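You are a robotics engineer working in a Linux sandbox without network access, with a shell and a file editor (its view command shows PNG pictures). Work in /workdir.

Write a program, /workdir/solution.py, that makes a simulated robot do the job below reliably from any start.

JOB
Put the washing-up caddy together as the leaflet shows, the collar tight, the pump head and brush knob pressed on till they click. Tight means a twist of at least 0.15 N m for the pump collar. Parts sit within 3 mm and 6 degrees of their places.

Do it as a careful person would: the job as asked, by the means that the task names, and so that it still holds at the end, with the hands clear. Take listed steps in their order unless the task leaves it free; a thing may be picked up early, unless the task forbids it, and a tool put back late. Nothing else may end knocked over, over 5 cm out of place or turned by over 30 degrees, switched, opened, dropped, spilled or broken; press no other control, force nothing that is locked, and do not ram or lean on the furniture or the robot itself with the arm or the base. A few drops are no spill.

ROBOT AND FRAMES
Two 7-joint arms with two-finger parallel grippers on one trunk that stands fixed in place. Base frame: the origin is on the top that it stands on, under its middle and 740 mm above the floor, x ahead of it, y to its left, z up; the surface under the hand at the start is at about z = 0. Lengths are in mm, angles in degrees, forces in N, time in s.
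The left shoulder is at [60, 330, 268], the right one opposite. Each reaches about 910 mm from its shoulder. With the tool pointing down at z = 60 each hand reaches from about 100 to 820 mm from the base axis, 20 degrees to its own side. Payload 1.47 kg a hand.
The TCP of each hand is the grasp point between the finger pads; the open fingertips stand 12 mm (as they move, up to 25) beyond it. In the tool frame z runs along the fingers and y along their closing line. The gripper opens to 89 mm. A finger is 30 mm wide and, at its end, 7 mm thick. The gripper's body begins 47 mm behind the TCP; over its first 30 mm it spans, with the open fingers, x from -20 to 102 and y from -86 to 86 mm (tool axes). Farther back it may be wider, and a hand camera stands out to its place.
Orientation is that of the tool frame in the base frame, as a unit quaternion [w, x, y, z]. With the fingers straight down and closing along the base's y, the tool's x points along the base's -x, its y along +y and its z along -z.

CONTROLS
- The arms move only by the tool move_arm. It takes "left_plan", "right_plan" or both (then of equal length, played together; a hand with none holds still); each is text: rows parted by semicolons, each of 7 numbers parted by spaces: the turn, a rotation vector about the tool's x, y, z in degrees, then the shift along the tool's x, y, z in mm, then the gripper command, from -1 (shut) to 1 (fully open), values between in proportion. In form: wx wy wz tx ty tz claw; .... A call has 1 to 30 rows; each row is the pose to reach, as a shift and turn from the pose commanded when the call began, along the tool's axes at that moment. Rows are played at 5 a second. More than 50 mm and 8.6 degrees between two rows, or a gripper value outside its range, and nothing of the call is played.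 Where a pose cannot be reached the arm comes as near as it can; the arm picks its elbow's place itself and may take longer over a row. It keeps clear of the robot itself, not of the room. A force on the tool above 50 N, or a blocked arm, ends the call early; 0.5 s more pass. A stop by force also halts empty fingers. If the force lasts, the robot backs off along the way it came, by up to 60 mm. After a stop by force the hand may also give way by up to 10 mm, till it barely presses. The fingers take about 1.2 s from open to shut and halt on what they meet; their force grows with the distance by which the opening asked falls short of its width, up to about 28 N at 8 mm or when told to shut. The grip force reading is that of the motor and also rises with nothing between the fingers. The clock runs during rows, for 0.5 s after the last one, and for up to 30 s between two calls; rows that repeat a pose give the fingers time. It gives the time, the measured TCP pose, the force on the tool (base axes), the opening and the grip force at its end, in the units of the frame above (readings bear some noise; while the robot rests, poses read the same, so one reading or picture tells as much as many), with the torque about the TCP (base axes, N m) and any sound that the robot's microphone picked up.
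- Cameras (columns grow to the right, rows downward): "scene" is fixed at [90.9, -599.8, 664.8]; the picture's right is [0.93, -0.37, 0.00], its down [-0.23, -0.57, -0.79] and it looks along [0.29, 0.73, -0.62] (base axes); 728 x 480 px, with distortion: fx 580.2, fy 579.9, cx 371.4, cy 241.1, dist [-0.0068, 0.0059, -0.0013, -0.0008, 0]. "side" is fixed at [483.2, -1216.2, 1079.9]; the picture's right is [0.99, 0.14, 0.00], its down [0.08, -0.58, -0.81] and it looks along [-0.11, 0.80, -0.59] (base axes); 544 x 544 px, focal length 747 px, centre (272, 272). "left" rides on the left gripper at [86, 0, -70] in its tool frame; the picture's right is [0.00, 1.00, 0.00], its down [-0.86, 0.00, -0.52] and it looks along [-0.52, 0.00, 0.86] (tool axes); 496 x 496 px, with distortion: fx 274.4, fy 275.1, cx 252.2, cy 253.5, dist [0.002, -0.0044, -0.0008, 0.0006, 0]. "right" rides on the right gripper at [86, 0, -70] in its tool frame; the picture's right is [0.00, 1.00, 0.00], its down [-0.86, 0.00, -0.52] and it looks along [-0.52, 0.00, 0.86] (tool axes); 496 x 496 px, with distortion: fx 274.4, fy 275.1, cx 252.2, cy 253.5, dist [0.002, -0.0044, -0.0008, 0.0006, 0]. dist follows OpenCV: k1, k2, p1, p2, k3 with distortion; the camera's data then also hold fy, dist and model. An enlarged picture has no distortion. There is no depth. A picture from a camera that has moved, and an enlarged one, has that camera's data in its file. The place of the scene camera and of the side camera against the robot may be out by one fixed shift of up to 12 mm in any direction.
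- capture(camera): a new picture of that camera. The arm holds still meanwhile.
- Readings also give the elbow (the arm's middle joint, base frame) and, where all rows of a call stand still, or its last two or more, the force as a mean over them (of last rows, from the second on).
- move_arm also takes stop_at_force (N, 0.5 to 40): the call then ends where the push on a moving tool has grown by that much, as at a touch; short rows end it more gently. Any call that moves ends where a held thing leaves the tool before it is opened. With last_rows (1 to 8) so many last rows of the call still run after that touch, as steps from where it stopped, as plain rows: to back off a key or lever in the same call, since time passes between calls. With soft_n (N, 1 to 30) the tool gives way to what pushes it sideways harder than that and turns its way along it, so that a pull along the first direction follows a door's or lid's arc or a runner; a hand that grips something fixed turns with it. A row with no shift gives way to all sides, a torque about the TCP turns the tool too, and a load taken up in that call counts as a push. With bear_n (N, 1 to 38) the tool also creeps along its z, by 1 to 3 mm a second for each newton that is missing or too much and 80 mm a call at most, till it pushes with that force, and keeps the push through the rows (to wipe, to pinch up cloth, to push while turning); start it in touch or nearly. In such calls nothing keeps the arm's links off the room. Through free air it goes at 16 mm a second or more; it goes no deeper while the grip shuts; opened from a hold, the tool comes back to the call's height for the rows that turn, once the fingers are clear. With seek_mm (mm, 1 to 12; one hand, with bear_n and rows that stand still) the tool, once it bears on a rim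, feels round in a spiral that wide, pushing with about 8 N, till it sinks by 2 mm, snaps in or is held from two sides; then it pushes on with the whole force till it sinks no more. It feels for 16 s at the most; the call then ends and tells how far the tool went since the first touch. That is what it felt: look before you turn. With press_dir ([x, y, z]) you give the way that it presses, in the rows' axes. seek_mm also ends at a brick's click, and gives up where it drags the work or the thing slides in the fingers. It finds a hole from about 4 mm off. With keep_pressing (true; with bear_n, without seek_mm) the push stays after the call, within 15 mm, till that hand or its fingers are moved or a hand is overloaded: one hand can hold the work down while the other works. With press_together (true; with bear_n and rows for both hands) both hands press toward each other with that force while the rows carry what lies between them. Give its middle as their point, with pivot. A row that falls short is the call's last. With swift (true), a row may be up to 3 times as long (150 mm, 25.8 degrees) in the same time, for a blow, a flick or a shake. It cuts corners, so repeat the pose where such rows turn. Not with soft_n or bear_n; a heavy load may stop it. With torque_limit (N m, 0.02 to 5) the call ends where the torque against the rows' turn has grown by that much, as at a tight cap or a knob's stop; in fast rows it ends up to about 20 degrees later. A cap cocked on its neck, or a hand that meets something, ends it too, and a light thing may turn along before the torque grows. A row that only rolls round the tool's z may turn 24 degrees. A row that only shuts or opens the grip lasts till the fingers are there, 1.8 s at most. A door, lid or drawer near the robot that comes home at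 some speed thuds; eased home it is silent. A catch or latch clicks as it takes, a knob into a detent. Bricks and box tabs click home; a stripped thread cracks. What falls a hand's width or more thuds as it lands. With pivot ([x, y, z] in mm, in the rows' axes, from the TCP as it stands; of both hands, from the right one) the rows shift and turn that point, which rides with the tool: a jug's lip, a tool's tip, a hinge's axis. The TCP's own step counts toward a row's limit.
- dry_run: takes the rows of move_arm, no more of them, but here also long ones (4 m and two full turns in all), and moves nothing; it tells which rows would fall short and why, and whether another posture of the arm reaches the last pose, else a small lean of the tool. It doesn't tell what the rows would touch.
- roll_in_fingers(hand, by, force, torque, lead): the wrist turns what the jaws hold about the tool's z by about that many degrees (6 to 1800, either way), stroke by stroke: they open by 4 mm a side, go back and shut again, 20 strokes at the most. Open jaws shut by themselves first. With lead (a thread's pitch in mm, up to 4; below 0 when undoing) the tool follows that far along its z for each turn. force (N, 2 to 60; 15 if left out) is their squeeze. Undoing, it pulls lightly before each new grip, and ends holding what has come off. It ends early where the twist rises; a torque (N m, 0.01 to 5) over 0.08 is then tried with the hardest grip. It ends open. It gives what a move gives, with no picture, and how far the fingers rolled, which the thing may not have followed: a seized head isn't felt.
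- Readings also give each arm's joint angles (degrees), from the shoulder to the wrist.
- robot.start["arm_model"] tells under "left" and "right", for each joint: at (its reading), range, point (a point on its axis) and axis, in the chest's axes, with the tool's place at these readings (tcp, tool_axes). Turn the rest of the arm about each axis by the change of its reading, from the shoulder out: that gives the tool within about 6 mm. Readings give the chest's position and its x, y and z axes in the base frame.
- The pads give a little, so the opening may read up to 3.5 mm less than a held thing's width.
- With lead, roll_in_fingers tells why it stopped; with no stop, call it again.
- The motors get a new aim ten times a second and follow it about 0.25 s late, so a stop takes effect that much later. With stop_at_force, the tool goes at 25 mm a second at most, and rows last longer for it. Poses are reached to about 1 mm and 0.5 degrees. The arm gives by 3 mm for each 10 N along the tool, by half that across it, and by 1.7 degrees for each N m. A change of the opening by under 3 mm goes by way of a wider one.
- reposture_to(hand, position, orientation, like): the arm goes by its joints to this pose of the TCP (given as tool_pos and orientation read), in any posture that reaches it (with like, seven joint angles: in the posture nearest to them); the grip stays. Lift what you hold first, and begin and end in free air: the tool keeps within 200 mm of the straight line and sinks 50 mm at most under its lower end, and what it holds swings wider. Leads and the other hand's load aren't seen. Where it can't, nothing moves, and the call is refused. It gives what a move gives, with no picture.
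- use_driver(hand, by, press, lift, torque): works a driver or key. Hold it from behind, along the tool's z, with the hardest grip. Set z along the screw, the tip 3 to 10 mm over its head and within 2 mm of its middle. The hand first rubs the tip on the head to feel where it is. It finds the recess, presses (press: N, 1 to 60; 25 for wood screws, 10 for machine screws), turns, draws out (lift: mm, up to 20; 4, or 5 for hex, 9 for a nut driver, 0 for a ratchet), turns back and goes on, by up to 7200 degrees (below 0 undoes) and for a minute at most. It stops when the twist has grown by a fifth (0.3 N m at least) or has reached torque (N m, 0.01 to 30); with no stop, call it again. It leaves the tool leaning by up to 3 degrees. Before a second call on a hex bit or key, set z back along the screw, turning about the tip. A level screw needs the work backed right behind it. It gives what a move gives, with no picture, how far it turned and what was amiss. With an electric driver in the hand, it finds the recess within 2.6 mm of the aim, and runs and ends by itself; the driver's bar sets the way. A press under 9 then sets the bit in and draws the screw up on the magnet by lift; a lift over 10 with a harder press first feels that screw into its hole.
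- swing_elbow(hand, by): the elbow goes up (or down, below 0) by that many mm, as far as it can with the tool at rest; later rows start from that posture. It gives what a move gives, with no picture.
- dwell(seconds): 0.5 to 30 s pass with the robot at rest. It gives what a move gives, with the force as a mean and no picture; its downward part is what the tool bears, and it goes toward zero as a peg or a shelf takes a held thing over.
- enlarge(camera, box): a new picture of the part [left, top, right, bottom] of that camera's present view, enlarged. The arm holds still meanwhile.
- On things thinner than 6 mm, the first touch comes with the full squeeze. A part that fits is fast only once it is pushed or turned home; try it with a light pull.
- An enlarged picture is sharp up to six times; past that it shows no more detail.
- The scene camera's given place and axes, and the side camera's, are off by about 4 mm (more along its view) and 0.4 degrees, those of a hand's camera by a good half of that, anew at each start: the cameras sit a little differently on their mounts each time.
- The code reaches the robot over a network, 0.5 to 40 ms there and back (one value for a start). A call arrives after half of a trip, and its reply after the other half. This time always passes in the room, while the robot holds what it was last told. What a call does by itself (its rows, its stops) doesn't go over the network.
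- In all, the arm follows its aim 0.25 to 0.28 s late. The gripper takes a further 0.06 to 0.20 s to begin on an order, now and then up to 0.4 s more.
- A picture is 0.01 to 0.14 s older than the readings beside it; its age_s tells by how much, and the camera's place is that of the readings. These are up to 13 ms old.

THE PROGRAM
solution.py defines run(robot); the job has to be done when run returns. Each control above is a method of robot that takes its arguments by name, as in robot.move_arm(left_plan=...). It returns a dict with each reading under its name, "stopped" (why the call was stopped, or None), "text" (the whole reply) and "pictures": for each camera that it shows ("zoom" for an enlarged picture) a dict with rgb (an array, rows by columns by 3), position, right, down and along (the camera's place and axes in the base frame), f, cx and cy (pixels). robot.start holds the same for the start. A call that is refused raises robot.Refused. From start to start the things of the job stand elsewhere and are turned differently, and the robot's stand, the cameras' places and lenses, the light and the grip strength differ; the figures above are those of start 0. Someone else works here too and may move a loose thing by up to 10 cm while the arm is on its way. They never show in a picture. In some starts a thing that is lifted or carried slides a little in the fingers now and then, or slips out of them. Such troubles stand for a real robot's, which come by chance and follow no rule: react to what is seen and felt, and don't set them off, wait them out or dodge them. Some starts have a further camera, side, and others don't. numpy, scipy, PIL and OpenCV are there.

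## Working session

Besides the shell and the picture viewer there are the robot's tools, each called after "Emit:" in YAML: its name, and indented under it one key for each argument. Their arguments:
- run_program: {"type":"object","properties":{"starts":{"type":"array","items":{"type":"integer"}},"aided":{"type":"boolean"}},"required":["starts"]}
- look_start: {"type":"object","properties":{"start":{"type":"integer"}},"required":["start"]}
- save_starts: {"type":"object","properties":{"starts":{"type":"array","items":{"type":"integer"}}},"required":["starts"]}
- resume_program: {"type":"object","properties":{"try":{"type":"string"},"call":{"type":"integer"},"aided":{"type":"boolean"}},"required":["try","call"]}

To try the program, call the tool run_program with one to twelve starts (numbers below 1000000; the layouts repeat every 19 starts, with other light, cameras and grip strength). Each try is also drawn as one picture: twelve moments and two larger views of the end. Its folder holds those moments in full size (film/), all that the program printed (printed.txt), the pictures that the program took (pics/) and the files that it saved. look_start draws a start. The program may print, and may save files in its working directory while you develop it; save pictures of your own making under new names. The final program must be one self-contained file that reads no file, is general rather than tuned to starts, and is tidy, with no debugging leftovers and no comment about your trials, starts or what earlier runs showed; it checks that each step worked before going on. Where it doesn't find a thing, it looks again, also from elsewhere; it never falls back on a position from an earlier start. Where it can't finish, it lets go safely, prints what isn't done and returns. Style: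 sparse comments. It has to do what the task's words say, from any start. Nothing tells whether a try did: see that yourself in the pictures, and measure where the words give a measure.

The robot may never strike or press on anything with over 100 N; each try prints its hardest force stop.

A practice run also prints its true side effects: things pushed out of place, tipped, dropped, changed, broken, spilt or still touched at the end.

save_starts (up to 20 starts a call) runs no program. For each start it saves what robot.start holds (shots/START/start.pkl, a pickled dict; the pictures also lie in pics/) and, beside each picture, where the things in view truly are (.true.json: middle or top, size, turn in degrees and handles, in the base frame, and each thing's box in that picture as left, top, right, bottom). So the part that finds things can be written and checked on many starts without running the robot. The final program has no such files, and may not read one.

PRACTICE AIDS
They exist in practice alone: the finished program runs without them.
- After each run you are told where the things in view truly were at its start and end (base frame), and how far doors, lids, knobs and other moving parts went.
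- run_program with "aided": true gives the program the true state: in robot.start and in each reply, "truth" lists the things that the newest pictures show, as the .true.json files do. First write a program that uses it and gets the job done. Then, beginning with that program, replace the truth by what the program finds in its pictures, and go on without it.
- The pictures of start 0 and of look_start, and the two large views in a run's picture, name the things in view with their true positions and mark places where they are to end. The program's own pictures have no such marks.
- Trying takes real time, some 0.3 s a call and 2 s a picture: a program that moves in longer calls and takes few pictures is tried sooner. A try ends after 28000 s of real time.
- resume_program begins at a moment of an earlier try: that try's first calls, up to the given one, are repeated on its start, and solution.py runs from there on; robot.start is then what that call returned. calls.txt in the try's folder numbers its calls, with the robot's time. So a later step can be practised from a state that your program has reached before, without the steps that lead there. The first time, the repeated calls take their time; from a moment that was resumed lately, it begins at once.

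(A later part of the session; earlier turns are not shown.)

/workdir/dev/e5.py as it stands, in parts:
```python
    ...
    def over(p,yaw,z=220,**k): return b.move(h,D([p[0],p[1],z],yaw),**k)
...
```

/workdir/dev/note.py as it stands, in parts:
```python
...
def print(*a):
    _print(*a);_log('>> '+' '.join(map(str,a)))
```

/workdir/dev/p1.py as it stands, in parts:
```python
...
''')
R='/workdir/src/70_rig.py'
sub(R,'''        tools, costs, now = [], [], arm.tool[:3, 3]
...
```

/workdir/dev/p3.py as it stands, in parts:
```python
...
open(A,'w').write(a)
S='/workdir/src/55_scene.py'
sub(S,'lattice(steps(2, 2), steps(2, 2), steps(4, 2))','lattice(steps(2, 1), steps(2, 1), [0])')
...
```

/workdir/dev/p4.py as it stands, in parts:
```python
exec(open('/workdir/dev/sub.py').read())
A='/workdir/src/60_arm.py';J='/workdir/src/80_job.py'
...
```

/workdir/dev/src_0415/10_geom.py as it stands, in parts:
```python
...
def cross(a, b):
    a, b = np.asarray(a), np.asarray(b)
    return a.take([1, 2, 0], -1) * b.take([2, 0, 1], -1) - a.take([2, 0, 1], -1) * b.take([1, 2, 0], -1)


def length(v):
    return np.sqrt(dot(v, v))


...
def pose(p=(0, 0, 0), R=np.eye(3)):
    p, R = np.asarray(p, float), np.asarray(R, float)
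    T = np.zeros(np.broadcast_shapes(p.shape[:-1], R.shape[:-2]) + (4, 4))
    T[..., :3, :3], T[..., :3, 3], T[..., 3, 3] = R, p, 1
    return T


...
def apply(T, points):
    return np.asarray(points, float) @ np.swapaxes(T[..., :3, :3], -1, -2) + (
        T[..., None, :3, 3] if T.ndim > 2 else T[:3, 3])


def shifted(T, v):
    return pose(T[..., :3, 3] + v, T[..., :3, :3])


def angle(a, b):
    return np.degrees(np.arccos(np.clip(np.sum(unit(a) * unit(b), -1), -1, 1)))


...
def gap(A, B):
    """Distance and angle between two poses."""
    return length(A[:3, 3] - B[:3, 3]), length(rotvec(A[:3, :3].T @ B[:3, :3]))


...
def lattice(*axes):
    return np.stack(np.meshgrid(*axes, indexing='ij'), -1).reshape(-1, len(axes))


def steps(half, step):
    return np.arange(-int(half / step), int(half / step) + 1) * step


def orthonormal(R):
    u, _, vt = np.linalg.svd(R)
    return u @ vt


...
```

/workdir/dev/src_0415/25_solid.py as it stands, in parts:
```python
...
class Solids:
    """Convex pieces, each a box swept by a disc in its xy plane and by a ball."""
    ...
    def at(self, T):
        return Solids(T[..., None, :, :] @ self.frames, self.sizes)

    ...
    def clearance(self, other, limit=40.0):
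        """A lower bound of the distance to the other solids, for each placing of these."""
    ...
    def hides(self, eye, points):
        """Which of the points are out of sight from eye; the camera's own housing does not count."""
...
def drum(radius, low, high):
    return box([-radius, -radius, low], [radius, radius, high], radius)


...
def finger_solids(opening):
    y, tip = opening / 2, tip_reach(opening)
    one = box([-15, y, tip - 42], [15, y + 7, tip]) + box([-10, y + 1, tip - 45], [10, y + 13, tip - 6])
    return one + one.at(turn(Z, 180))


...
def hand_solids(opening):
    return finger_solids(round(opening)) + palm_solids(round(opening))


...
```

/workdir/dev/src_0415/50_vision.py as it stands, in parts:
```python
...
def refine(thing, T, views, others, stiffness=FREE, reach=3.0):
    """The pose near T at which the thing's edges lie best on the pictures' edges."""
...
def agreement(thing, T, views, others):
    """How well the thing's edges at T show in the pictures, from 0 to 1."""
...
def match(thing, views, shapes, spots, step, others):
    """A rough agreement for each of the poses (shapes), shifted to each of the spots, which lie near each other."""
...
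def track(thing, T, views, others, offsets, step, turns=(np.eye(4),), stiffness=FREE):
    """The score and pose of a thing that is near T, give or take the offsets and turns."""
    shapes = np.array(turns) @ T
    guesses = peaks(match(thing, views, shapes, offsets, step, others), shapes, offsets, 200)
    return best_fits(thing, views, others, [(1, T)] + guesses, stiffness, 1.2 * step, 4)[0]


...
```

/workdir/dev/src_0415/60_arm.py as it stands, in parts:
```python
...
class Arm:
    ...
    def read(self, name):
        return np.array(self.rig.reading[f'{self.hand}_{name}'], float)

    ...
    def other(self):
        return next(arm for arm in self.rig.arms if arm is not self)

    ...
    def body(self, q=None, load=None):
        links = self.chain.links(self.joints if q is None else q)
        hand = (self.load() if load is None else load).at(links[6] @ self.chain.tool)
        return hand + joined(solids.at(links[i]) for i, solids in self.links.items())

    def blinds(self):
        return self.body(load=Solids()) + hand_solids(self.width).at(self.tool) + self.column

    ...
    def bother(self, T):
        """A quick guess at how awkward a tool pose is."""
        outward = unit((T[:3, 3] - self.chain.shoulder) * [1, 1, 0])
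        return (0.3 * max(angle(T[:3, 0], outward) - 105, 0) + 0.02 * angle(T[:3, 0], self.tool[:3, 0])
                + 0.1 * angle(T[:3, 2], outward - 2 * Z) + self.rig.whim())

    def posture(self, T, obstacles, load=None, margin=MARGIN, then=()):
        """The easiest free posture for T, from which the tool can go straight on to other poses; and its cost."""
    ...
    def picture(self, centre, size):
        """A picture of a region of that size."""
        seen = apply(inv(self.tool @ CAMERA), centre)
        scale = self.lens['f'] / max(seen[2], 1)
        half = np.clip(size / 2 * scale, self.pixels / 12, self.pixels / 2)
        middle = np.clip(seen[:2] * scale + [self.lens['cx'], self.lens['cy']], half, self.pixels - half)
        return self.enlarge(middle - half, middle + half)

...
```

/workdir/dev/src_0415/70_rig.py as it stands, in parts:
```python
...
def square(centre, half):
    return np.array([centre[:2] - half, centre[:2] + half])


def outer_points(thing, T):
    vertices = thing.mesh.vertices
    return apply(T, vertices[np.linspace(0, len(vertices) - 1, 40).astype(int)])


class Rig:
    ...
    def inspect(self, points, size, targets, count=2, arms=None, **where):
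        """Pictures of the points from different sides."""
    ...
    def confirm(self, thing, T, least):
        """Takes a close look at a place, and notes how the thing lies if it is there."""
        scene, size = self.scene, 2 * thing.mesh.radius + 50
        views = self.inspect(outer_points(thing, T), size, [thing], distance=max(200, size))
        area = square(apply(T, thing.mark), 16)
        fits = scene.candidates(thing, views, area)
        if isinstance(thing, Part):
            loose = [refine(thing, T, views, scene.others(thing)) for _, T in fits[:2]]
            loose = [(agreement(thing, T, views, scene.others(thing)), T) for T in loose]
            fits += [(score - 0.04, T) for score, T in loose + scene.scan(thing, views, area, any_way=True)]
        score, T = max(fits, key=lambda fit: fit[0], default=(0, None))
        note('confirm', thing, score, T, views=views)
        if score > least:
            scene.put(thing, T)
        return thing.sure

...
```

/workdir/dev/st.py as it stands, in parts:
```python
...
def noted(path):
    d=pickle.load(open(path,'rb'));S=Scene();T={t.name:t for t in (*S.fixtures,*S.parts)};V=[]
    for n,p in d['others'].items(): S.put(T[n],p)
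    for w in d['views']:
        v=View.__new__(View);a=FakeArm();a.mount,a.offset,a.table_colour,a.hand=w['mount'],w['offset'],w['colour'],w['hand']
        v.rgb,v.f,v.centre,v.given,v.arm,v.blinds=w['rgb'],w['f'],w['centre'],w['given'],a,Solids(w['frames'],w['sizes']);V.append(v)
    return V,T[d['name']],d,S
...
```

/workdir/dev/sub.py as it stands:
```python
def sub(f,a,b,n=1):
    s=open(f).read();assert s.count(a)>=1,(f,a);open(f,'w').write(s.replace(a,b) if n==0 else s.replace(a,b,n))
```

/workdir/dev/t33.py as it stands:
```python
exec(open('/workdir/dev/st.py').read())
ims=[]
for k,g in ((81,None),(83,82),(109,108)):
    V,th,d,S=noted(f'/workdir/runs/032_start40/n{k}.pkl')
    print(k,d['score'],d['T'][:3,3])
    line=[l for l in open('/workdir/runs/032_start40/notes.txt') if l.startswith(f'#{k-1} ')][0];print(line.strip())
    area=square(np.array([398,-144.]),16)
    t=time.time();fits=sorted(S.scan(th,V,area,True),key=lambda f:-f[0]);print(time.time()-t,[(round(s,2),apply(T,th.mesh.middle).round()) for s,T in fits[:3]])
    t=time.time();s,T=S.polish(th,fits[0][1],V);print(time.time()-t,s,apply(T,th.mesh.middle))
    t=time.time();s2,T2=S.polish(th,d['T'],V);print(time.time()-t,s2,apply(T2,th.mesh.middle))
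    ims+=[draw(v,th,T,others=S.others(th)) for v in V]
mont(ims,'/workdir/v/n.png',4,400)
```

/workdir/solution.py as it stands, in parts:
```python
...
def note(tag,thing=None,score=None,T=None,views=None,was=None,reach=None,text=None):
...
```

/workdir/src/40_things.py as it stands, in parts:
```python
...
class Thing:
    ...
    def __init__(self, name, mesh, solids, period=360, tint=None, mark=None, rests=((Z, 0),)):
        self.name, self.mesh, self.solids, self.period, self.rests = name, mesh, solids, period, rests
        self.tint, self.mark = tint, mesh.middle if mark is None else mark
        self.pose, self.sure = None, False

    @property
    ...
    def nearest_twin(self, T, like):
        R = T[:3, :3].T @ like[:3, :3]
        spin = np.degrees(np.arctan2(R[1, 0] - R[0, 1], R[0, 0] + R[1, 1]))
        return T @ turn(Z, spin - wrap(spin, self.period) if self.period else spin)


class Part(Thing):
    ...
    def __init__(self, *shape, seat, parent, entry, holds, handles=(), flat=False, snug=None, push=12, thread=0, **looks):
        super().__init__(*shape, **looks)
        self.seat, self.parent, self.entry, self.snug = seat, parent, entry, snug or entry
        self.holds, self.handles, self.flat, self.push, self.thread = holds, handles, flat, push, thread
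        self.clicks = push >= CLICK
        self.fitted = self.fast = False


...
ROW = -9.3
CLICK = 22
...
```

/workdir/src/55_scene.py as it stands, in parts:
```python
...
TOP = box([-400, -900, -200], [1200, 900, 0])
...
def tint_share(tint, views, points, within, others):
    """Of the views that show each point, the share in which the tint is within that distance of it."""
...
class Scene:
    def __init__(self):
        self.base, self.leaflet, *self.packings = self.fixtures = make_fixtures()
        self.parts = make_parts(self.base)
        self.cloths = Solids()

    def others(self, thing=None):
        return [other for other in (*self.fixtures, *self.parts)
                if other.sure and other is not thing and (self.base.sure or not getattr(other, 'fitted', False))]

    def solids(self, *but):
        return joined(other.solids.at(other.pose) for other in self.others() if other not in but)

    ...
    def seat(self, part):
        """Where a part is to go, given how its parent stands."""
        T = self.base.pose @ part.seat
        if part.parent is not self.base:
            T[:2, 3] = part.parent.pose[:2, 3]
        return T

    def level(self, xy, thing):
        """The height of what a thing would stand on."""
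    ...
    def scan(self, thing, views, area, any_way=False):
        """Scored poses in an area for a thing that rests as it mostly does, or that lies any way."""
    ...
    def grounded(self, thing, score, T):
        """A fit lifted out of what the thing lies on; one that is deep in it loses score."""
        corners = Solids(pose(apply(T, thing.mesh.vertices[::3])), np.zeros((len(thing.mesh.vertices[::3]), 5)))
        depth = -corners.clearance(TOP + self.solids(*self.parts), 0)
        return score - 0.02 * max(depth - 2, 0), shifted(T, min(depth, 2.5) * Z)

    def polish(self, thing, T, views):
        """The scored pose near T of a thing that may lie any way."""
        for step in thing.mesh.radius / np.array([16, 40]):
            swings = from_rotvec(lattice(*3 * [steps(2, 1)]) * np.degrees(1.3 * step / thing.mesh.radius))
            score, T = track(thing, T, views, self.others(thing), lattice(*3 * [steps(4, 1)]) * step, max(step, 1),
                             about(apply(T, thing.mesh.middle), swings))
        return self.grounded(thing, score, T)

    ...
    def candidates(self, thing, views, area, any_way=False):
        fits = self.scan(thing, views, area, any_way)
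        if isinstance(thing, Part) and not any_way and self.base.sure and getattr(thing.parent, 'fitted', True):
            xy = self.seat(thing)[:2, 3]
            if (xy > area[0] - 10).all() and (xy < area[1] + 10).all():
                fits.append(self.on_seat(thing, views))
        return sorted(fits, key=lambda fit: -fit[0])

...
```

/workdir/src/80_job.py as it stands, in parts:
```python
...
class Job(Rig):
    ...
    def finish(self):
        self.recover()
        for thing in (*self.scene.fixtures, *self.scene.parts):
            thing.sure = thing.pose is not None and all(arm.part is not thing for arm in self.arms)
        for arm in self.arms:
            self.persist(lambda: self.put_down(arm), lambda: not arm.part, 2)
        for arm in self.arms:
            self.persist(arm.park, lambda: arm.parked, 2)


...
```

```bash
cd /workdir && python - <<'E'
exec(open('dev/sub.py').read())
sub('src/55_scene.py',"""        corners = Solids(pose(apply(T, thing.mesh.vertices[::3])), np.zeros((len(thing.mesh.vertices[::3]), 5)))
        depth = -corners.clearance(TOP + self.solids(*self.parts), 0)
        return""","""        if T[2, 2] > 0.98 and thing.rests[0][1]:
            return score, T
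        corners = Solids(pose(apply(T, thing.mesh.vertices)), np.zeros((len(thing.mesh.vertices), 5)))
        depth = -corners.clearance(TOP + self.solids(*self.parts), 0.01).clip(max=0)
        return""")
sub('src/70_rig.py',"""        fits = scene.candidates(thing, views, area)
        if isinstance(thing, Part):
            loose = [refine(thing, T, views, scene.others(thing)) for _, T in fits[:2]]
            loose = [(agreement(thing, T, views, scene.others(thing)), T) for T in loose]
            fits += [(score - 0.04, T) for score, T in loose + scene.scan(thing, views, area, any_way=True)]
""","""        fits = scene.candidates(thing, views, area)
        if isinstance(thing, Part):
            guesses = [T] + [T for _, T in fits[:2] + scene.candidates(thing, views, area, any_way=True)[:2]]
            fits += [(score - 0.04, T) for score, T in (scene.polish(thing, T, views) for T in guesses)]
""")
E
cat > dev/t34.py <<'E'
# old confirm results against new ones
exec(open('/workdir/dev/st.py').read())
import re
jobs=[]
for f in sorted(glob.glob('/workdir/runs/03[12]_*/notes.txt')):
    for l in open(f):
        m=re.match(r'#(\d+) .* confirm ([a-z ]+) (0\.\d+)',l)
        if m and float(m[3])>0.4 and m[2] not in('base','leaflet','pump packing','rail packing'): jobs.append((os.path.dirname(f),int(m[1])))
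for r,k in jobs[int(sys.argv[1])::2]:
    V,th,d,S=noted(f'{r}/n{k}.pkl');T=d['T']
    for p in S.parts:
        if p.sure and length((p.pose[:3,3]-S.seat(p)[:3,3]))<12: p.fitted=True
    area=square(apply(T,th.mark),16);t=time.time()
    fits=S.candidates(th,V,area);n=len(fits)
    guesses=[T for _,T in fits[:2]+S.candidates(th,V,area,any_way=True)[:2]]
    fits+=[(s-0.04,T) for s,T in (S.polish(th,T,V) for T in guesses)]
    i=int(np.argmax([s for s,_ in fits]));s,U=fits[i];U=th.nearest_twin(U,T)
    print(r[-11:],k,th.name,f'old {d["score"]:.2f} new {s:.2f}','loose' if i>=n else 'rest',apply(U-T,th.mesh.middle),f'rot {gap(U,T)[1]:.1f} {time.time()-t:.0f}s',flush=True)
E
(python dev/t34.py 0 > v/a.txt & python dev/t34.py 1 > v/b.txt; wait); sort v/a.txt v/b.txt
```

```text
/031_start9 40 pump head old 0.41 new 0.42 loose [ 5.3  7.1 19.1] rot 33.3 15s
/031_start9 50 pump head old 0.61 new 0.61 rest [ 0.1  0.1 -0.5] rot 0.6 12s
031_start11 66 rail old 0.68 new 0.68 rest [-0.  0. -0.] rot 0.0 17sTraceback (most recent call last):
  File "/workdir/dev/t34.py", line 12, in <module>
    if p.sure and length((p.pose[:3,3]-S.seat(p)[:3,3]))<12: p.fitted=True
                                       ~~~~~~^^^
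  File "/workdir/src/55_scene.py", line 88, in seat
    T[:2, 3] = part.parent.pose[:2, 3]
               ~~~~~~~~~~~~~~~~^^^^^^^
TypeError: 'NoneType' object is not subscriptable
Traceback (most recent call last):
  File "/workdir/dev/t34.py", line 12, in <module>
    if p.sure and length((p.pose[:3,3]-S.seat(p)[:3,3]))<12: p.fitted=True
                                       ~~~~~~^^^
  File "/workdir/src/55_scene.py", line 88, in seat
    T[:2, 3] = part.parent.pose[:2, 3]
               ~~~~~~~~~~~~~~~~^^^^^^^
TypeError: 'NoneType' object is not subscriptable
```

```bash
cd /workdir && sed -i 's/if p.sure and length/if p.sure and p.parent.sure and length/' dev/t34.py && (timeout 560 python dev/t34.py 0 > v/a.txt & timeout 560 python dev/t34.py 1 > v/b.txt; wait); sort v/a.txt v/b.txt
```

```text
/031_start9 40 pump head old 0.41 new 0.42 loose [ 5.3  7.1 19.1] rot 33.3 16s
/031_start9 48 pump head old 0.57 new 0.60 rest [-0.  -0.  -0.1] rot 0.5 13s
/031_start9 50 pump head old 0.61 new 0.61 rest [ 0.1  0.1 -0.5] rot 0.6 12s
031_start11 66 rail old 0.68 new 0.68 rest [-0.  0. -0.] rot 0.0 16s
031_start15 16 bottle old 0.68 new 0.68 loose [ -0.2  -0.  -13.4] rot 179.5 9s
032_start38 23 pump old 0.74 new 0.74 rest [-0. -0. -0.] rot 0.0 7s
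032_start38 43 pump head old 0.74 new 0.74 rest [-0.  0.  0.] rot 0.0 13s
032_start38 59 grate old 0.61 new 0.61 loose [0.  0.  1.2] rot 0.3 16s
032_start38 70 brush head old 0.60 new 0.60 rest [-0.  0.  0.] rot 0.0 7s
032_start38 8 collar old 0.69 new 0.68 loose [-0.  -0.   0.7] rot 0.1 5s
032_start38 92 rail old 0.64 new 0.74 loose [ 4.4 -1.3  0.5] rot 1.1 18s
032_start39 18 bottle old 0.74 new 0.74 rest [0. 0. 0.] rot 0.0 9s
032_start39 35 collar old 0.77 new 0.77 rest [0. 0. 0.] rot 0.0 3s
032_start39 50 grate old 0.65 new 0.65 rest [ 0. -0. -0.] rot 0.0 14s
032_start39 66 knob old 0.44 new 0.43 rest [-0. -0.  0.] rot 0.0 6s
032_start39 70 knob old 0.48 new 0.48 rest [-0. -0.  0.] rot 0.0 6s
032_start40 23 pump old 0.75 new 0.75 rest [0. 0. 0.] rot 0.0 8s
032_start40 52 pump head old 0.69 new 0.73 rest [0.1 0.  0.1] rot 0.5 12s
032_start40 71 brush head old 0.69 new 0.69 rest [0. 0. 0.] rot 0.0 7s
032_start40 8 collar old 0.74 new 0.74 rest [-0. -0.  0.] rot 0.0 5s
032_start41 16 bottle old 0.76 new 0.76 rest [ 0. -0. -0.] rot 0.0 9s
032_start41 34 collar old 0.81 new 0.81 rest [-0.  0. -0.] rot 0.0 6s
032_start41 55 grate old 0.67 new 0.66 loose [ 0. -0.  0.] rot 0.1 13s
032_start41 73 knob old 0.50 new 0.50 rest [0. 0. 0.] rot 0.0 6s
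032_start42 22 pump old 0.68 new 0.67 loose [-0.1  0.1  1.5] rot 0.2 7s
032_start42 34 collar old 0.79 new 0.79 rest [ 0. -0.  0.] rot 0.0 6s
032_start42 71 knob old 0.49 new 0.49 rest [-0.  0.  0.] rot 0.0 6s
032_start42 81 rail old 0.68 new 0.68 loose [ 0.  -0.   0.1] rot 0.1 19s
032_start43 106 knob old 0.41 new 0.41 rest [-0.  0. -0.] rot 0.0 6s
032_start43 110 knob old 0.42 new 0.41 rest [ 0.4 -0.4  1.1] rot 0.8 6s
032_start43 126 knob old 0.41 new 0.42 rest [1.1 0.3 0. ] rot 0.0 6s
032_start43 136 rail old 0.71 new 0.62 rest [-1.3 -1.6  2.1] rot 0.4 16s
032_start43 138 rail old 0.70 new 0.70 loose [0.  0.  2.1] rot 0.1 17s
032_start43 140 rail old 0.69 new 0.68 rest [0.3 3.4 0. ] rot 0.1 16s
032_start43 33 pump old 0.73 new 0.73 rest [-0. -0. -0.] rot 0.0 7s
032_start43 76 brush head old 0.61 new 0.63 loose [-0.  -0.   1.4] rot 0.3 6s
032_start43 8 collar old 0.77 new 0.78 rest [0. 0. 0.] rot 0.0 5s
```

```bash
cd /workdir && grep -n "bottle" runs/031_start15/notes.txt | cut -c1-200; python dev/st.py 031_start15 16
```

```text
6:#5 c51 112s search bottle 0.76 [306.9 293.5  14. ] z[  0   0 100] x-18
14:#13 c51 248s pick bottle 0.08 [306.8 293.5 161.9] z[   0    0 -100] x72 right w51.4 tilt0 c24
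15:#14 c54 276s take bottle 0.05 [311.6 296.7  14. ] z[  0   0 100] x-15
16:>> Trying again: the bottle is not where it was
17:#15 c64 298s search bottle 0.73 [375.1 302.1  14. ] z[  0   0 100] x74
18:#16 c70 313s confirm bottle 0.68 [374.9 301.7  14. ] z[  0   0 100] x74
19:#17 c70 313s pick bottle 0.08 [374.9 301.7 161.9] z[   0    0 -100] x-106 left w51.4 tilt0 c28
20:#18 c74 326s take bottle 0.72 [374.3 301.8  14. ] z[  0   0 100] x74
22:#20 c87 361s in hand bottle 0.76 d[-0.8  0.1 -0.6] r[-0.1 -0.  -0. ]
23:#21 c89 372s lowered bottle 1.59 d[-0.1  0.4  1.6] r[-0.3  0.1  0.1] 
24:#22 c90 376s pushed bottle 0.09 d[-0.2  0.2  0.1] r[-0.1  0.1  0.1] 
25:#23 c94 384s verify bottle 0.75 d[-0.2  0.5  0.2] r[0.4 0.1 0.7]
28:#26 c110 554s parent bottle 0.75 d[ 0.3 -0.1 -0. ] r[0. 0. 0.]
```

View /workdir/v/n.png

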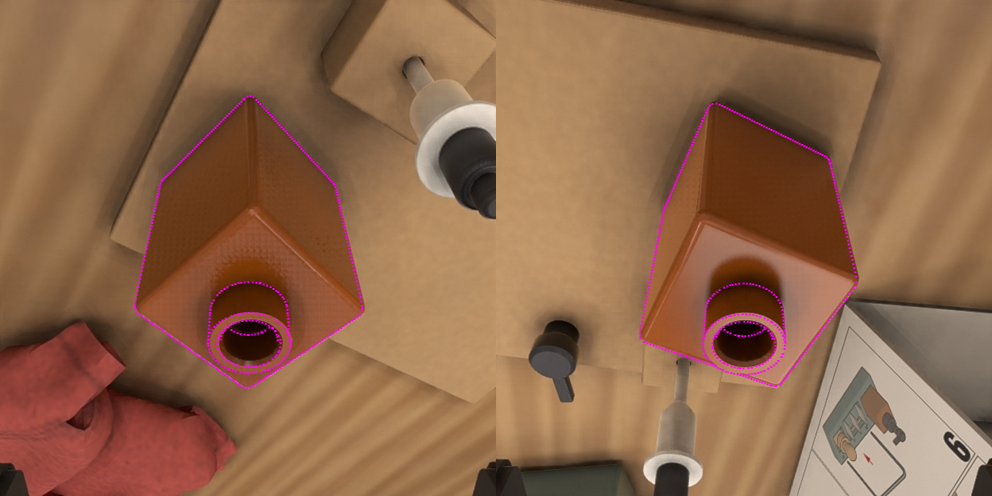

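```bash
cd /workdir && python - <<'E'
exec(open('dev/sub.py').read())
sub('src/55_scene.py',"""        corners = Solids(pose(apply(T, thing.mesh.vertices)), np.zeros((len(thing.mesh.vertices), 5)))
        depth = -corners.clearance(TOP + self.solids(*self.parts), 0.01).clip(max=0)
        return score - 0.02 * max(depth - 2, 0), shifted(T, min(depth, 2.5) * Z)
""","""        ground, vertices = TOP + self.solids(*self.parts), apply(T, thing.mesh.vertices)
        depth = -Solids(pose(vertices), np.zeros((len(vertices), 5))).clearance(ground, 1)
        T = shifted(T, np.clip(depth, 0, 2.5) * Z)
        return score + 0.02 * min(thing.solids.at(T).clearance(ground, 1) + 1, 0), T
""")
E
sed -i 's/for r,k in jobs\[int(sys.argv\[1\])::2\]:/for r,k in [j for j in jobs if len(sys.argv)<3 or str(j[1]) in sys.argv[2:]][int(sys.argv[1])::2]:/' dev/t34.py
(timeout 560 python dev/t34.py 0 16 59 8 92 22 81 136 138 76 55 > v/a.txt & timeout 560 python dev/t34.py 1 16 59 8 92 22 81 136 138 76 55 > v/b.txt; wait); sort v/a.txt v/b.txt; python dev/t33.py
```

```text
031_start15 16 bottle old 0.68 new 0.68 rest [ 0. -0. -0.] rot 0.0 11s
032_start38 59 grate old 0.61 new 0.61 loose [0.  0.  1.2] rot 0.3 18s
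032_start38 8 collar old 0.69 new 0.68 loose [-0.  -0.   0.7] rot 0.1 4s
032_start38 92 rail old 0.64 new 0.74 loose [ 4.4 -1.3  0.5] rot 1.1 19s
032_start40 8 collar old 0.74 new 0.74 rest [-0. -0.  0.] rot 0.0 5s
032_start41 16 bottle old 0.76 new 0.76 rest [ 0. -0. -0.] rot 0.0 10s
032_start41 55 grate old 0.67 new 0.66 loose [ 0. -0.  0.] rot 0.1 13s
032_start42 22 pump old 0.68 new 0.67 loose [-0.1  0.1  1.5] rot 0.2 7s
032_start42 81 rail old 0.68 new 0.68 loose [ 0.  -0.   0.1] rot 0.1 18s
032_start43 136 rail old 0.71 new 0.62 rest [-1.3 -1.6  2.1] rot 0.4 15s
032_start43 138 rail old 0.70 new 0.70 loose [0.  0.  2.1] rot 0.1 14s
032_start43 76 brush head old 0.61 new 0.63 loose [-0.  -0.   1.4] rot 0.3 6s
032_start43 8 collar old 0.77 new 0.78 rest [0. 0. 0.] rot 0.0 5s
81 0.25511691482551363 [ 363.6 -195.9   20.4]
#80 c417 1448s search rail 0.42 [ 349.6 -177.3    3. ] z[60 80  0] x-109
8.450653076171875 [(np.float64(0.62), array([ 398., -144.,   33.])), (np.float64(0.55), array([ 395., -142.,   35.])), (np.float64(0.4), array([ 398., -143.,   41.]))]
1.5144777297973633 0.7067521349455423 [ 398.  -144.    33.4]
1.6209447383880615 0.7419936670962863 [ 398.1 -144.    33.4]
83 0.39641616488975495 [ 340.2 -132.7   -3. ]
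#82 c423 1485s search rail 0.50 [ 366.  -195.2   26.7] z[50 86 -3] x155
9.988856315612793 [(np.float64(0.75), array([ 398., -144.,   34.])), (np.float64(0.54), array([ 400., -144.,   46.])), (np.float64(0.54), array([ 394., -142.,   34.]))]
1.6530125141143799 0.7551096825343372 [ 398.1 -144.    33.6]
1.5407657623291016 0.385110922952397 [ 399.6 -151.7   25.9]
109 0.3251538896263883 [ 336.5 -125.1    3. ]
#108 c577 2292s search rail 0.58 [ 366.2 -199.1   36.6] z[53 85 -2] x153
9.993518829345703 [(np.float64(0.71), array([ 398., -143.,   33.])), (np.float64(0.55), array([ 395., -143.,   35.])), (np.float64(0.46), array([ 399., -143.,   48.]))]
1.7267138957977295 0.7772801359879303 [ 397.9 -143.9   33.5]
1.4358203411102295 0.3792261118847771 [ 397.7 -151.2   27.8]
```

```bash
cd /workdir && cat > buildf.sh <<'E'
#!/bin/sh
# final build: the sources without the debugging notes
cd /workdir && cat src/*.py | grep -v "^ *note(" | sed 's/ as refusal:/:/' > solution.py
python -c "import ast;ast.parse(open('solution.py').read())"
E
chmod +x buildf.sh; ./buildf.sh; grep -n "note" solution.py; awk 'length>120{print FILENAME": "FNR": "length}' src/*.py | wc -l; awk 'length>120{print FILENAME":"FNR": "$0}' src/*.py; python -m pyflakes solution.py 2>&1 | head; python - <<'E'
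import ast,re,collections
s=open('/workdir/solution.py').read();t=ast.parse(s)
names=[n.name for n in ast.walk(t) if isinstance(n,(ast.FunctionDef,ast.ClassDef))]
names+=[x.id for n in t.body if isinstance(n,ast.Assign) for tg in n.targets for x in ast.walk(tg) if isinstance(x,ast.Name)]
names+=[n.attr for n in ast.walk(t) if isinstance(n,ast.Attribute) and isinstance(n.ctx,ast.Store)]
for n in sorted(set(names)):
    c=len(re.findall(r'\b'+n+r'\b',s))
    if c<2: print('unused',n)
E
```

```text
1662:        """Takes a close look at a place, and notes how the thing lies if it is there."""
23
src/40_things.py:42:     def __init__(self, *shape, seat, parent, entry, holds, handles=(), flat=False, snug=None, push=12, thread=0, **looks):
src/40_things.py:122:                  holds=[(2.6, 12 * Z, 32 * Z, [X]), (2.6, [34, 0, 12], [34, 0, 32], [X, -X]), (70.6, 12 * Z, 32 * Z, [X])],
src/40_things.py:133:                 period=0, rests=[(Z, 0), ((1, 0, 0.3), 0), (X, 0), ((1, 0, -0.67), 0), (-Z, 0)], seat=pose([80, ROW, 54]),
src/50_vision.py:21:         self.given = pose(picture['position'], orthonormal(np.transpose([picture[k] for k in ('right', 'down', 'along')])))
src/50_vision.py:43:         return (depth > 30) & (pixels > margin).all(-1) & (pixels < np.array(self.rgb.shape[1::-1]) - 1 - margin).all(-1)
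src/50_vision.py:84:         """How many pixels away the tint is: log red/green, log green/blue, their spread, least and most log brightness."""
src/55_scene.py:66:         unknown = [2 * thing.mesh.radius for thing in (*self.fixtures, *self.parts) if not thing.sure and thing not in but]
src/55_scene.py:111:             floor = np.unique(np.vstack([floor] + [np.c_[xy, self.level(xy + off[:2], thing)] for off in beside]), axis=0)
src/55_scene.py:121:                 spots = spots[tint_share(thing.tint, views, spots + apply(shapes[0], thing.mark)[2] * Z, 7, others) > 0.6]
src/65_plan.py:72:         frail = joined(other.solids.at(other.pose) for other in rig.scene.others(part) if getattr(other, 'clicks', False))
src/65_plan.py:104:             costs = (14 - play + 4 * (8 - over.clearance(self.things, 8)) + np.minimum(40, 4 * (5 - over.clearance(self.cloths, 5)))
src/65_plan.py:111:                 q, strain = arm.posture(before, self.room[arm] + lying, hand_solids(opening), then=[T, shifted(T, 45 * Z)])
src/65_plan.py:130:             for cost, T in sorted(zip(costs[room > 2], tools[room > 2]), key=lambda option: option[0] + arm.bother(option[1])):
src/65_plan.py:168:             clear = {width: finger_solids(round(width)).at(np.array([tools for _, tools in some])).clearance(fingers, 3) > 1.8
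src/65_plan.py:214:             upright = np.array([-giver.side * Y, -Z, giver.side * X]).T @ np.array([across, under, cross(across, under)])
src/65_plan.py:216:             for z, x, yaw, roll in itertools.product((190, 250, 320), (300, 230), (0, 25, -25), (0, 45, -45, 90, -90, 135, -135, 180)):
src/65_plan.py:223:                     p, more = taker.posture(before, self.room[taker] + giver.body(q), hand_solids(opening), then=[taking])
src/70_rig.py:59:             cost = (250 * blinds.hides(centre + distance * out, points).mean() + abs(high - elevation) + 120 * abs(out[:2] @ edge_on)
src/70_rig.py:66:                 costs.append(cost + 0.2 * further + 0.08 * abs(roll) + 0.06 * length(T[:3, 3] - now) + crossing + arm.bother(T))
src/80_job.py:43:         score, T = track(part, planned, [view], self.scene.others(part), lattice(steps(5, 1.25), steps(5, 1.25), [0]), 1.25,
src/80_job.py:75:         for slide, step, swings, rolls in ((3, 1.0, steps(6, 3), [0]), (16, 2.0, steps(42, 6), steps(20 * (not part.flat), 10))):
src/80_job.py:113:         spots = spots[drum(part.mesh.radius + 30, 1, 100).at(pose(spots)).clearance(self.scene.solids() + self.scene.cloths) > 0]
src/80_job.py:210:         views = views or self.inspect(outer_points(part, part.pose), size, [part], elevation=40, distance=max(200, size))
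python3.13: No module named pyflakes
unused __add__
```

```bash
cd /workdir && python - <<'E'
exec(open('dev/sub.py').read())
f='src/40_things.py'
sub(f,"handles=(), flat=False, snug=None, push=12, thread=0, **looks):","handles=(), flat=False, snug=None, push=12, thread=0,\n                 **looks):")
sub(f,"[X, -X]), (70.6, 12 * Z, 32 * Z, [X])],","[X, -X]),\n                        (70.6, 12 * Z, 32 * Z, [X])],")
sub(f,"""(-Z, 0)], seat=pose([80, ROW, 54]),
                parent=brush, entry=9, push=CLICK, holds=[(36, 17 * Z, 28 * Z, [Y])], handles""","""(-Z, 0)],
                seat=pose([80, ROW, 54]), parent=brush, entry=9, push=CLICK,
                holds=[(36, 17 * Z, 28 * Z, [Y])], handles""")
f='src/50_vision.py'
sub(f,"""        self.given = pose(picture['position'], orthonormal(np.transpose([picture[k] for k in ('right', 'down', 'along')])))
""","""        axes = np.transpose([picture[name] for name in ('right', 'down', 'along')])
        self.given = pose(picture['position'], orthonormal(axes))
""")
sub(f,"""        return (depth > 30) & (pixels > margin).all(-1) & (pixels < np.array(self.rgb.shape[1::-1]) - 1 - margin).all(-1)
""","""        last = np.array(self.rgb.shape[1::-1]) - 1
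        return (depth > 30) & (pixels > margin).all(-1) & (pixels < last - margin).all(-1)
""")
sub(f,'''"""How many pixels away the tint is: log red/green, log green/blue, their spread, least and most log brightness."""''','''"""Pixels to the nearest tint: (log red/green, log green/blue, spread, least and most log brightness)."""''')
f='src/55_scene.py'
sub(f,"""        unknown = [2 * thing.mesh.radius for thing in (*self.fixtures, *self.parts) if not thing.sure and thing not in but]
""","""        unknown = [2 * thing.mesh.radius for thing in self.things if not thing.sure and thing not in but]
""")
sub(f,"""        self.cloths = Solids()

    def others(self, thing=None):
        return [other for other in (*self.fixtures, *self.parts)
""","""        self.things, self.cloths = (*self.fixtures, *self.parts), Solids()

    def others(self, thing=None):
        return [other for other in self.things
""")
sub(f,"""            floor = np.unique(np.vstack([floor] + [np.c_[xy, self.level(xy + off[:2], thing)] for off in beside]), axis=0)
""","""            bridged = [np.c_[xy, self.level(xy + off[:2], thing)] for off in beside]
            floor = np.unique(np.vstack([floor, *bridged]), axis=0)
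""")
sub(f,"""                spots = spots[tint_share(thing.tint, views, spots + apply(shapes[0], thing.mark)[2] * Z, 7, others) > 0.6]
""","""                marks = spots + apply(shapes[0], thing.mark)[2] * Z
                spots = spots[tint_share(thing.tint, views, marks, 7, others) > 0.6]
""")
sub(f,"""(self.base.sure or not getattr(other, 'fitted', False))""","""(self.base.sure or not other.fitted)""")
sub(f,"""self.base.sure and getattr(thing.parent, 'fitted', True):""","""self.base.sure and (thing.parent is self.base or thing.parent.fitted):""")
sub(f,"""        if isinstance(thing, Part) and not any_way and self.base.sure and (thing.parent is self.base or thing.parent.fitted):
""","""        has_seat = isinstance(thing, Part) and self.base.sure and (thing.parent is self.base or thing.parent.fitted)
        if has_seat and not any_way:
""")
sub('src/40_things.py',"        self.pose, self.sure = None, False\n","        self.pose = None\n        self.sure = self.fitted = self.clicks = False\n")
sub('src/40_things.py',"""        self.clicks = push >= CLICK
        self.fitted = self.fast = False
""","""        self.clicks, self.fast = push >= CLICK, False
""")
f='src/65_plan.py'
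sub(f,"if getattr(other, 'clicks', False))","if other.clicks)")
sub(f,"""            costs = (14 - play + 4 * (8 - over.clearance(self.things, 8)) + np.minimum(40, 4 * (5 - over.clearance(self.cloths, 5)))
                     + 0.2 * angle(free[:, :3, 2], -Z))""","""            costs = (14 - play + 0.2 * angle(free[:, :3, 2], -Z) + 4 * (8 - over.clearance(self.things, 8))
                     + np.minimum(40, 4 * (5 - over.clearance(self.cloths, 5))))""")
sub(f,"""                q, strain = arm.posture(before, self.room[arm] + lying, hand_solids(opening), then=[T, shifted(T, 45 * Z)])""","""                q, strain = arm.posture(before, self.room[arm] + lying, hand_solids(opening),
                                        then=[T, shifted(T, 45 * Z)])""")
sub(f,"""            for cost, T in sorted(zip(costs[room > 2], tools[room > 2]), key=lambda option: option[0] + arm.bother(option[1])):""","""            options = zip(costs[room > 2], tools[room > 2])
            for cost, T in sorted(options, key=lambda option: option[0] + arm.bother(option[1])):""")
sub(f,"""            clear = {width: finger_solids(round(width)).at(np.array([tools for _, tools in some])).clearance(fingers, 3) > 1.8
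""","""            twins = np.array([tools for _, tools in some])
            clear = {width: finger_solids(round(width)).at(twins).clearance(fingers, 3) > 1.8
""")
sub(f,"""            upright = np.array([-giver.side * Y, -Z, giver.side * X]).T @ np.array([across, under, cross(across, under)])""","""            upright = np.transpose([-giver.side * Y, -Z, giver.side * X]) @ [across, under, cross(across, under)]""")
sub(f,"""            for z, x, yaw, roll in itertools.product((190, 250, 320), (300, 230), (0, 25, -25), (0, 45, -45, 90, -90, 135, -135, 180)):""","""            for z, x, yaw, roll in itertools.product((190, 250, 320), (300, 230), (0, 25, -25),
                                                     (0, 45, -45, 90, -90, 135, -135, 180)):""")
sub(f,"""                    p, more = taker.posture(before, self.room[taker] + giver.body(q), hand_solids(opening), then=[taking])""","""                    p, more = taker.posture(before, self.room[taker] + giver.body(q), hand_solids(opening),
                                            then=[taking])""")
f='src/70_rig.py'
sub(f,"""            cost = (250 * blinds.hides(centre + distance * out, points).mean() + abs(high - elevation) + 120 * abs(out[:2] @ edge_on)
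                    + sum(""","""            cost = (250 * blinds.hides(centre + distance * out, points).mean() + abs(high - elevation)
                    + 120 * abs(out[:2] @ edge_on) + sum(""")
sub(f,"""                costs.append(cost + 0.2 * further + 0.08 * abs(roll) + 0.06 * length(T[:3, 3] - now) + crossing + arm.bother(T))""","""                costs.append(cost + 0.2 * further + 0.08 * abs(roll) + 0.06 * length(T[:3, 3] - now) + crossing
                             + arm.bother(T))""")
f='src/80_job.py'
sub(f,"""        score, T = track(part, planned, [view], self.scene.others(part), lattice(steps(5, 1.25), steps(5, 1.25), [0]), 1.25,
""","""        offsets = lattice(steps(5, 1.25), steps(5, 1.25), [0])
        score, T = track(part, planned, [view], self.scene.others(part), offsets, 1.25,
""")
sub(f,"""        for slide, step, swings, rolls in ((3, 1.0, steps(6, 3), [0]), (16, 2.0, steps(42, 6), steps(20 * (not part.flat), 10))):""","""        for slide, step, swings, rolls in ((3, 1.0, steps(6, 3), [0]),
                                           (16, 2.0, steps(42, 6), steps(20 * (not part.flat), 10))):""")
sub(f,"""        spots = spots[drum(part.mesh.radius + 30, 1, 100).at(pose(spots)).clearance(self.scene.solids() + self.scene.cloths) > 0]
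""","""        taken = self.scene.solids() + self.scene.cloths
        spots = spots[drum(part.mesh.radius + 30, 1, 100).at(pose(spots)).clearance(taken) > 0]
""")
sub(f,"""        views = views or self.inspect(outer_points(part, part.pose), size, [part], elevation=40, distance=max(200, size))
""","""        if not views:
            views = self.inspect(outer_points(part, part.pose), size, [part], elevation=40, distance=max(200, size))
""")
sub(f,"for thing in (*self.scene.fixtures, *self.scene.parts):","for thing in self.scene.things:")
E
awk 'length>120{print FILENAME":"FNR": "$0}' src/*.py; grep -n "getattr" src/*.py
cat > dev/drops.json <<'E'
{"46": ["pump head", "grate", "rail"], "44": ["bottle", "grate", "rail"], "45": ["collar", "grate", "rail"], "47": ["pump", "brush head", "rail"], "48": ["pump head", "knob", "rail"], "49": ["grate", "knob", "rail"]}
E
./buildd.sh
```

```text
src/70_rig.py:37:        reply = getattr(self.robot, control)(**arguments)
```

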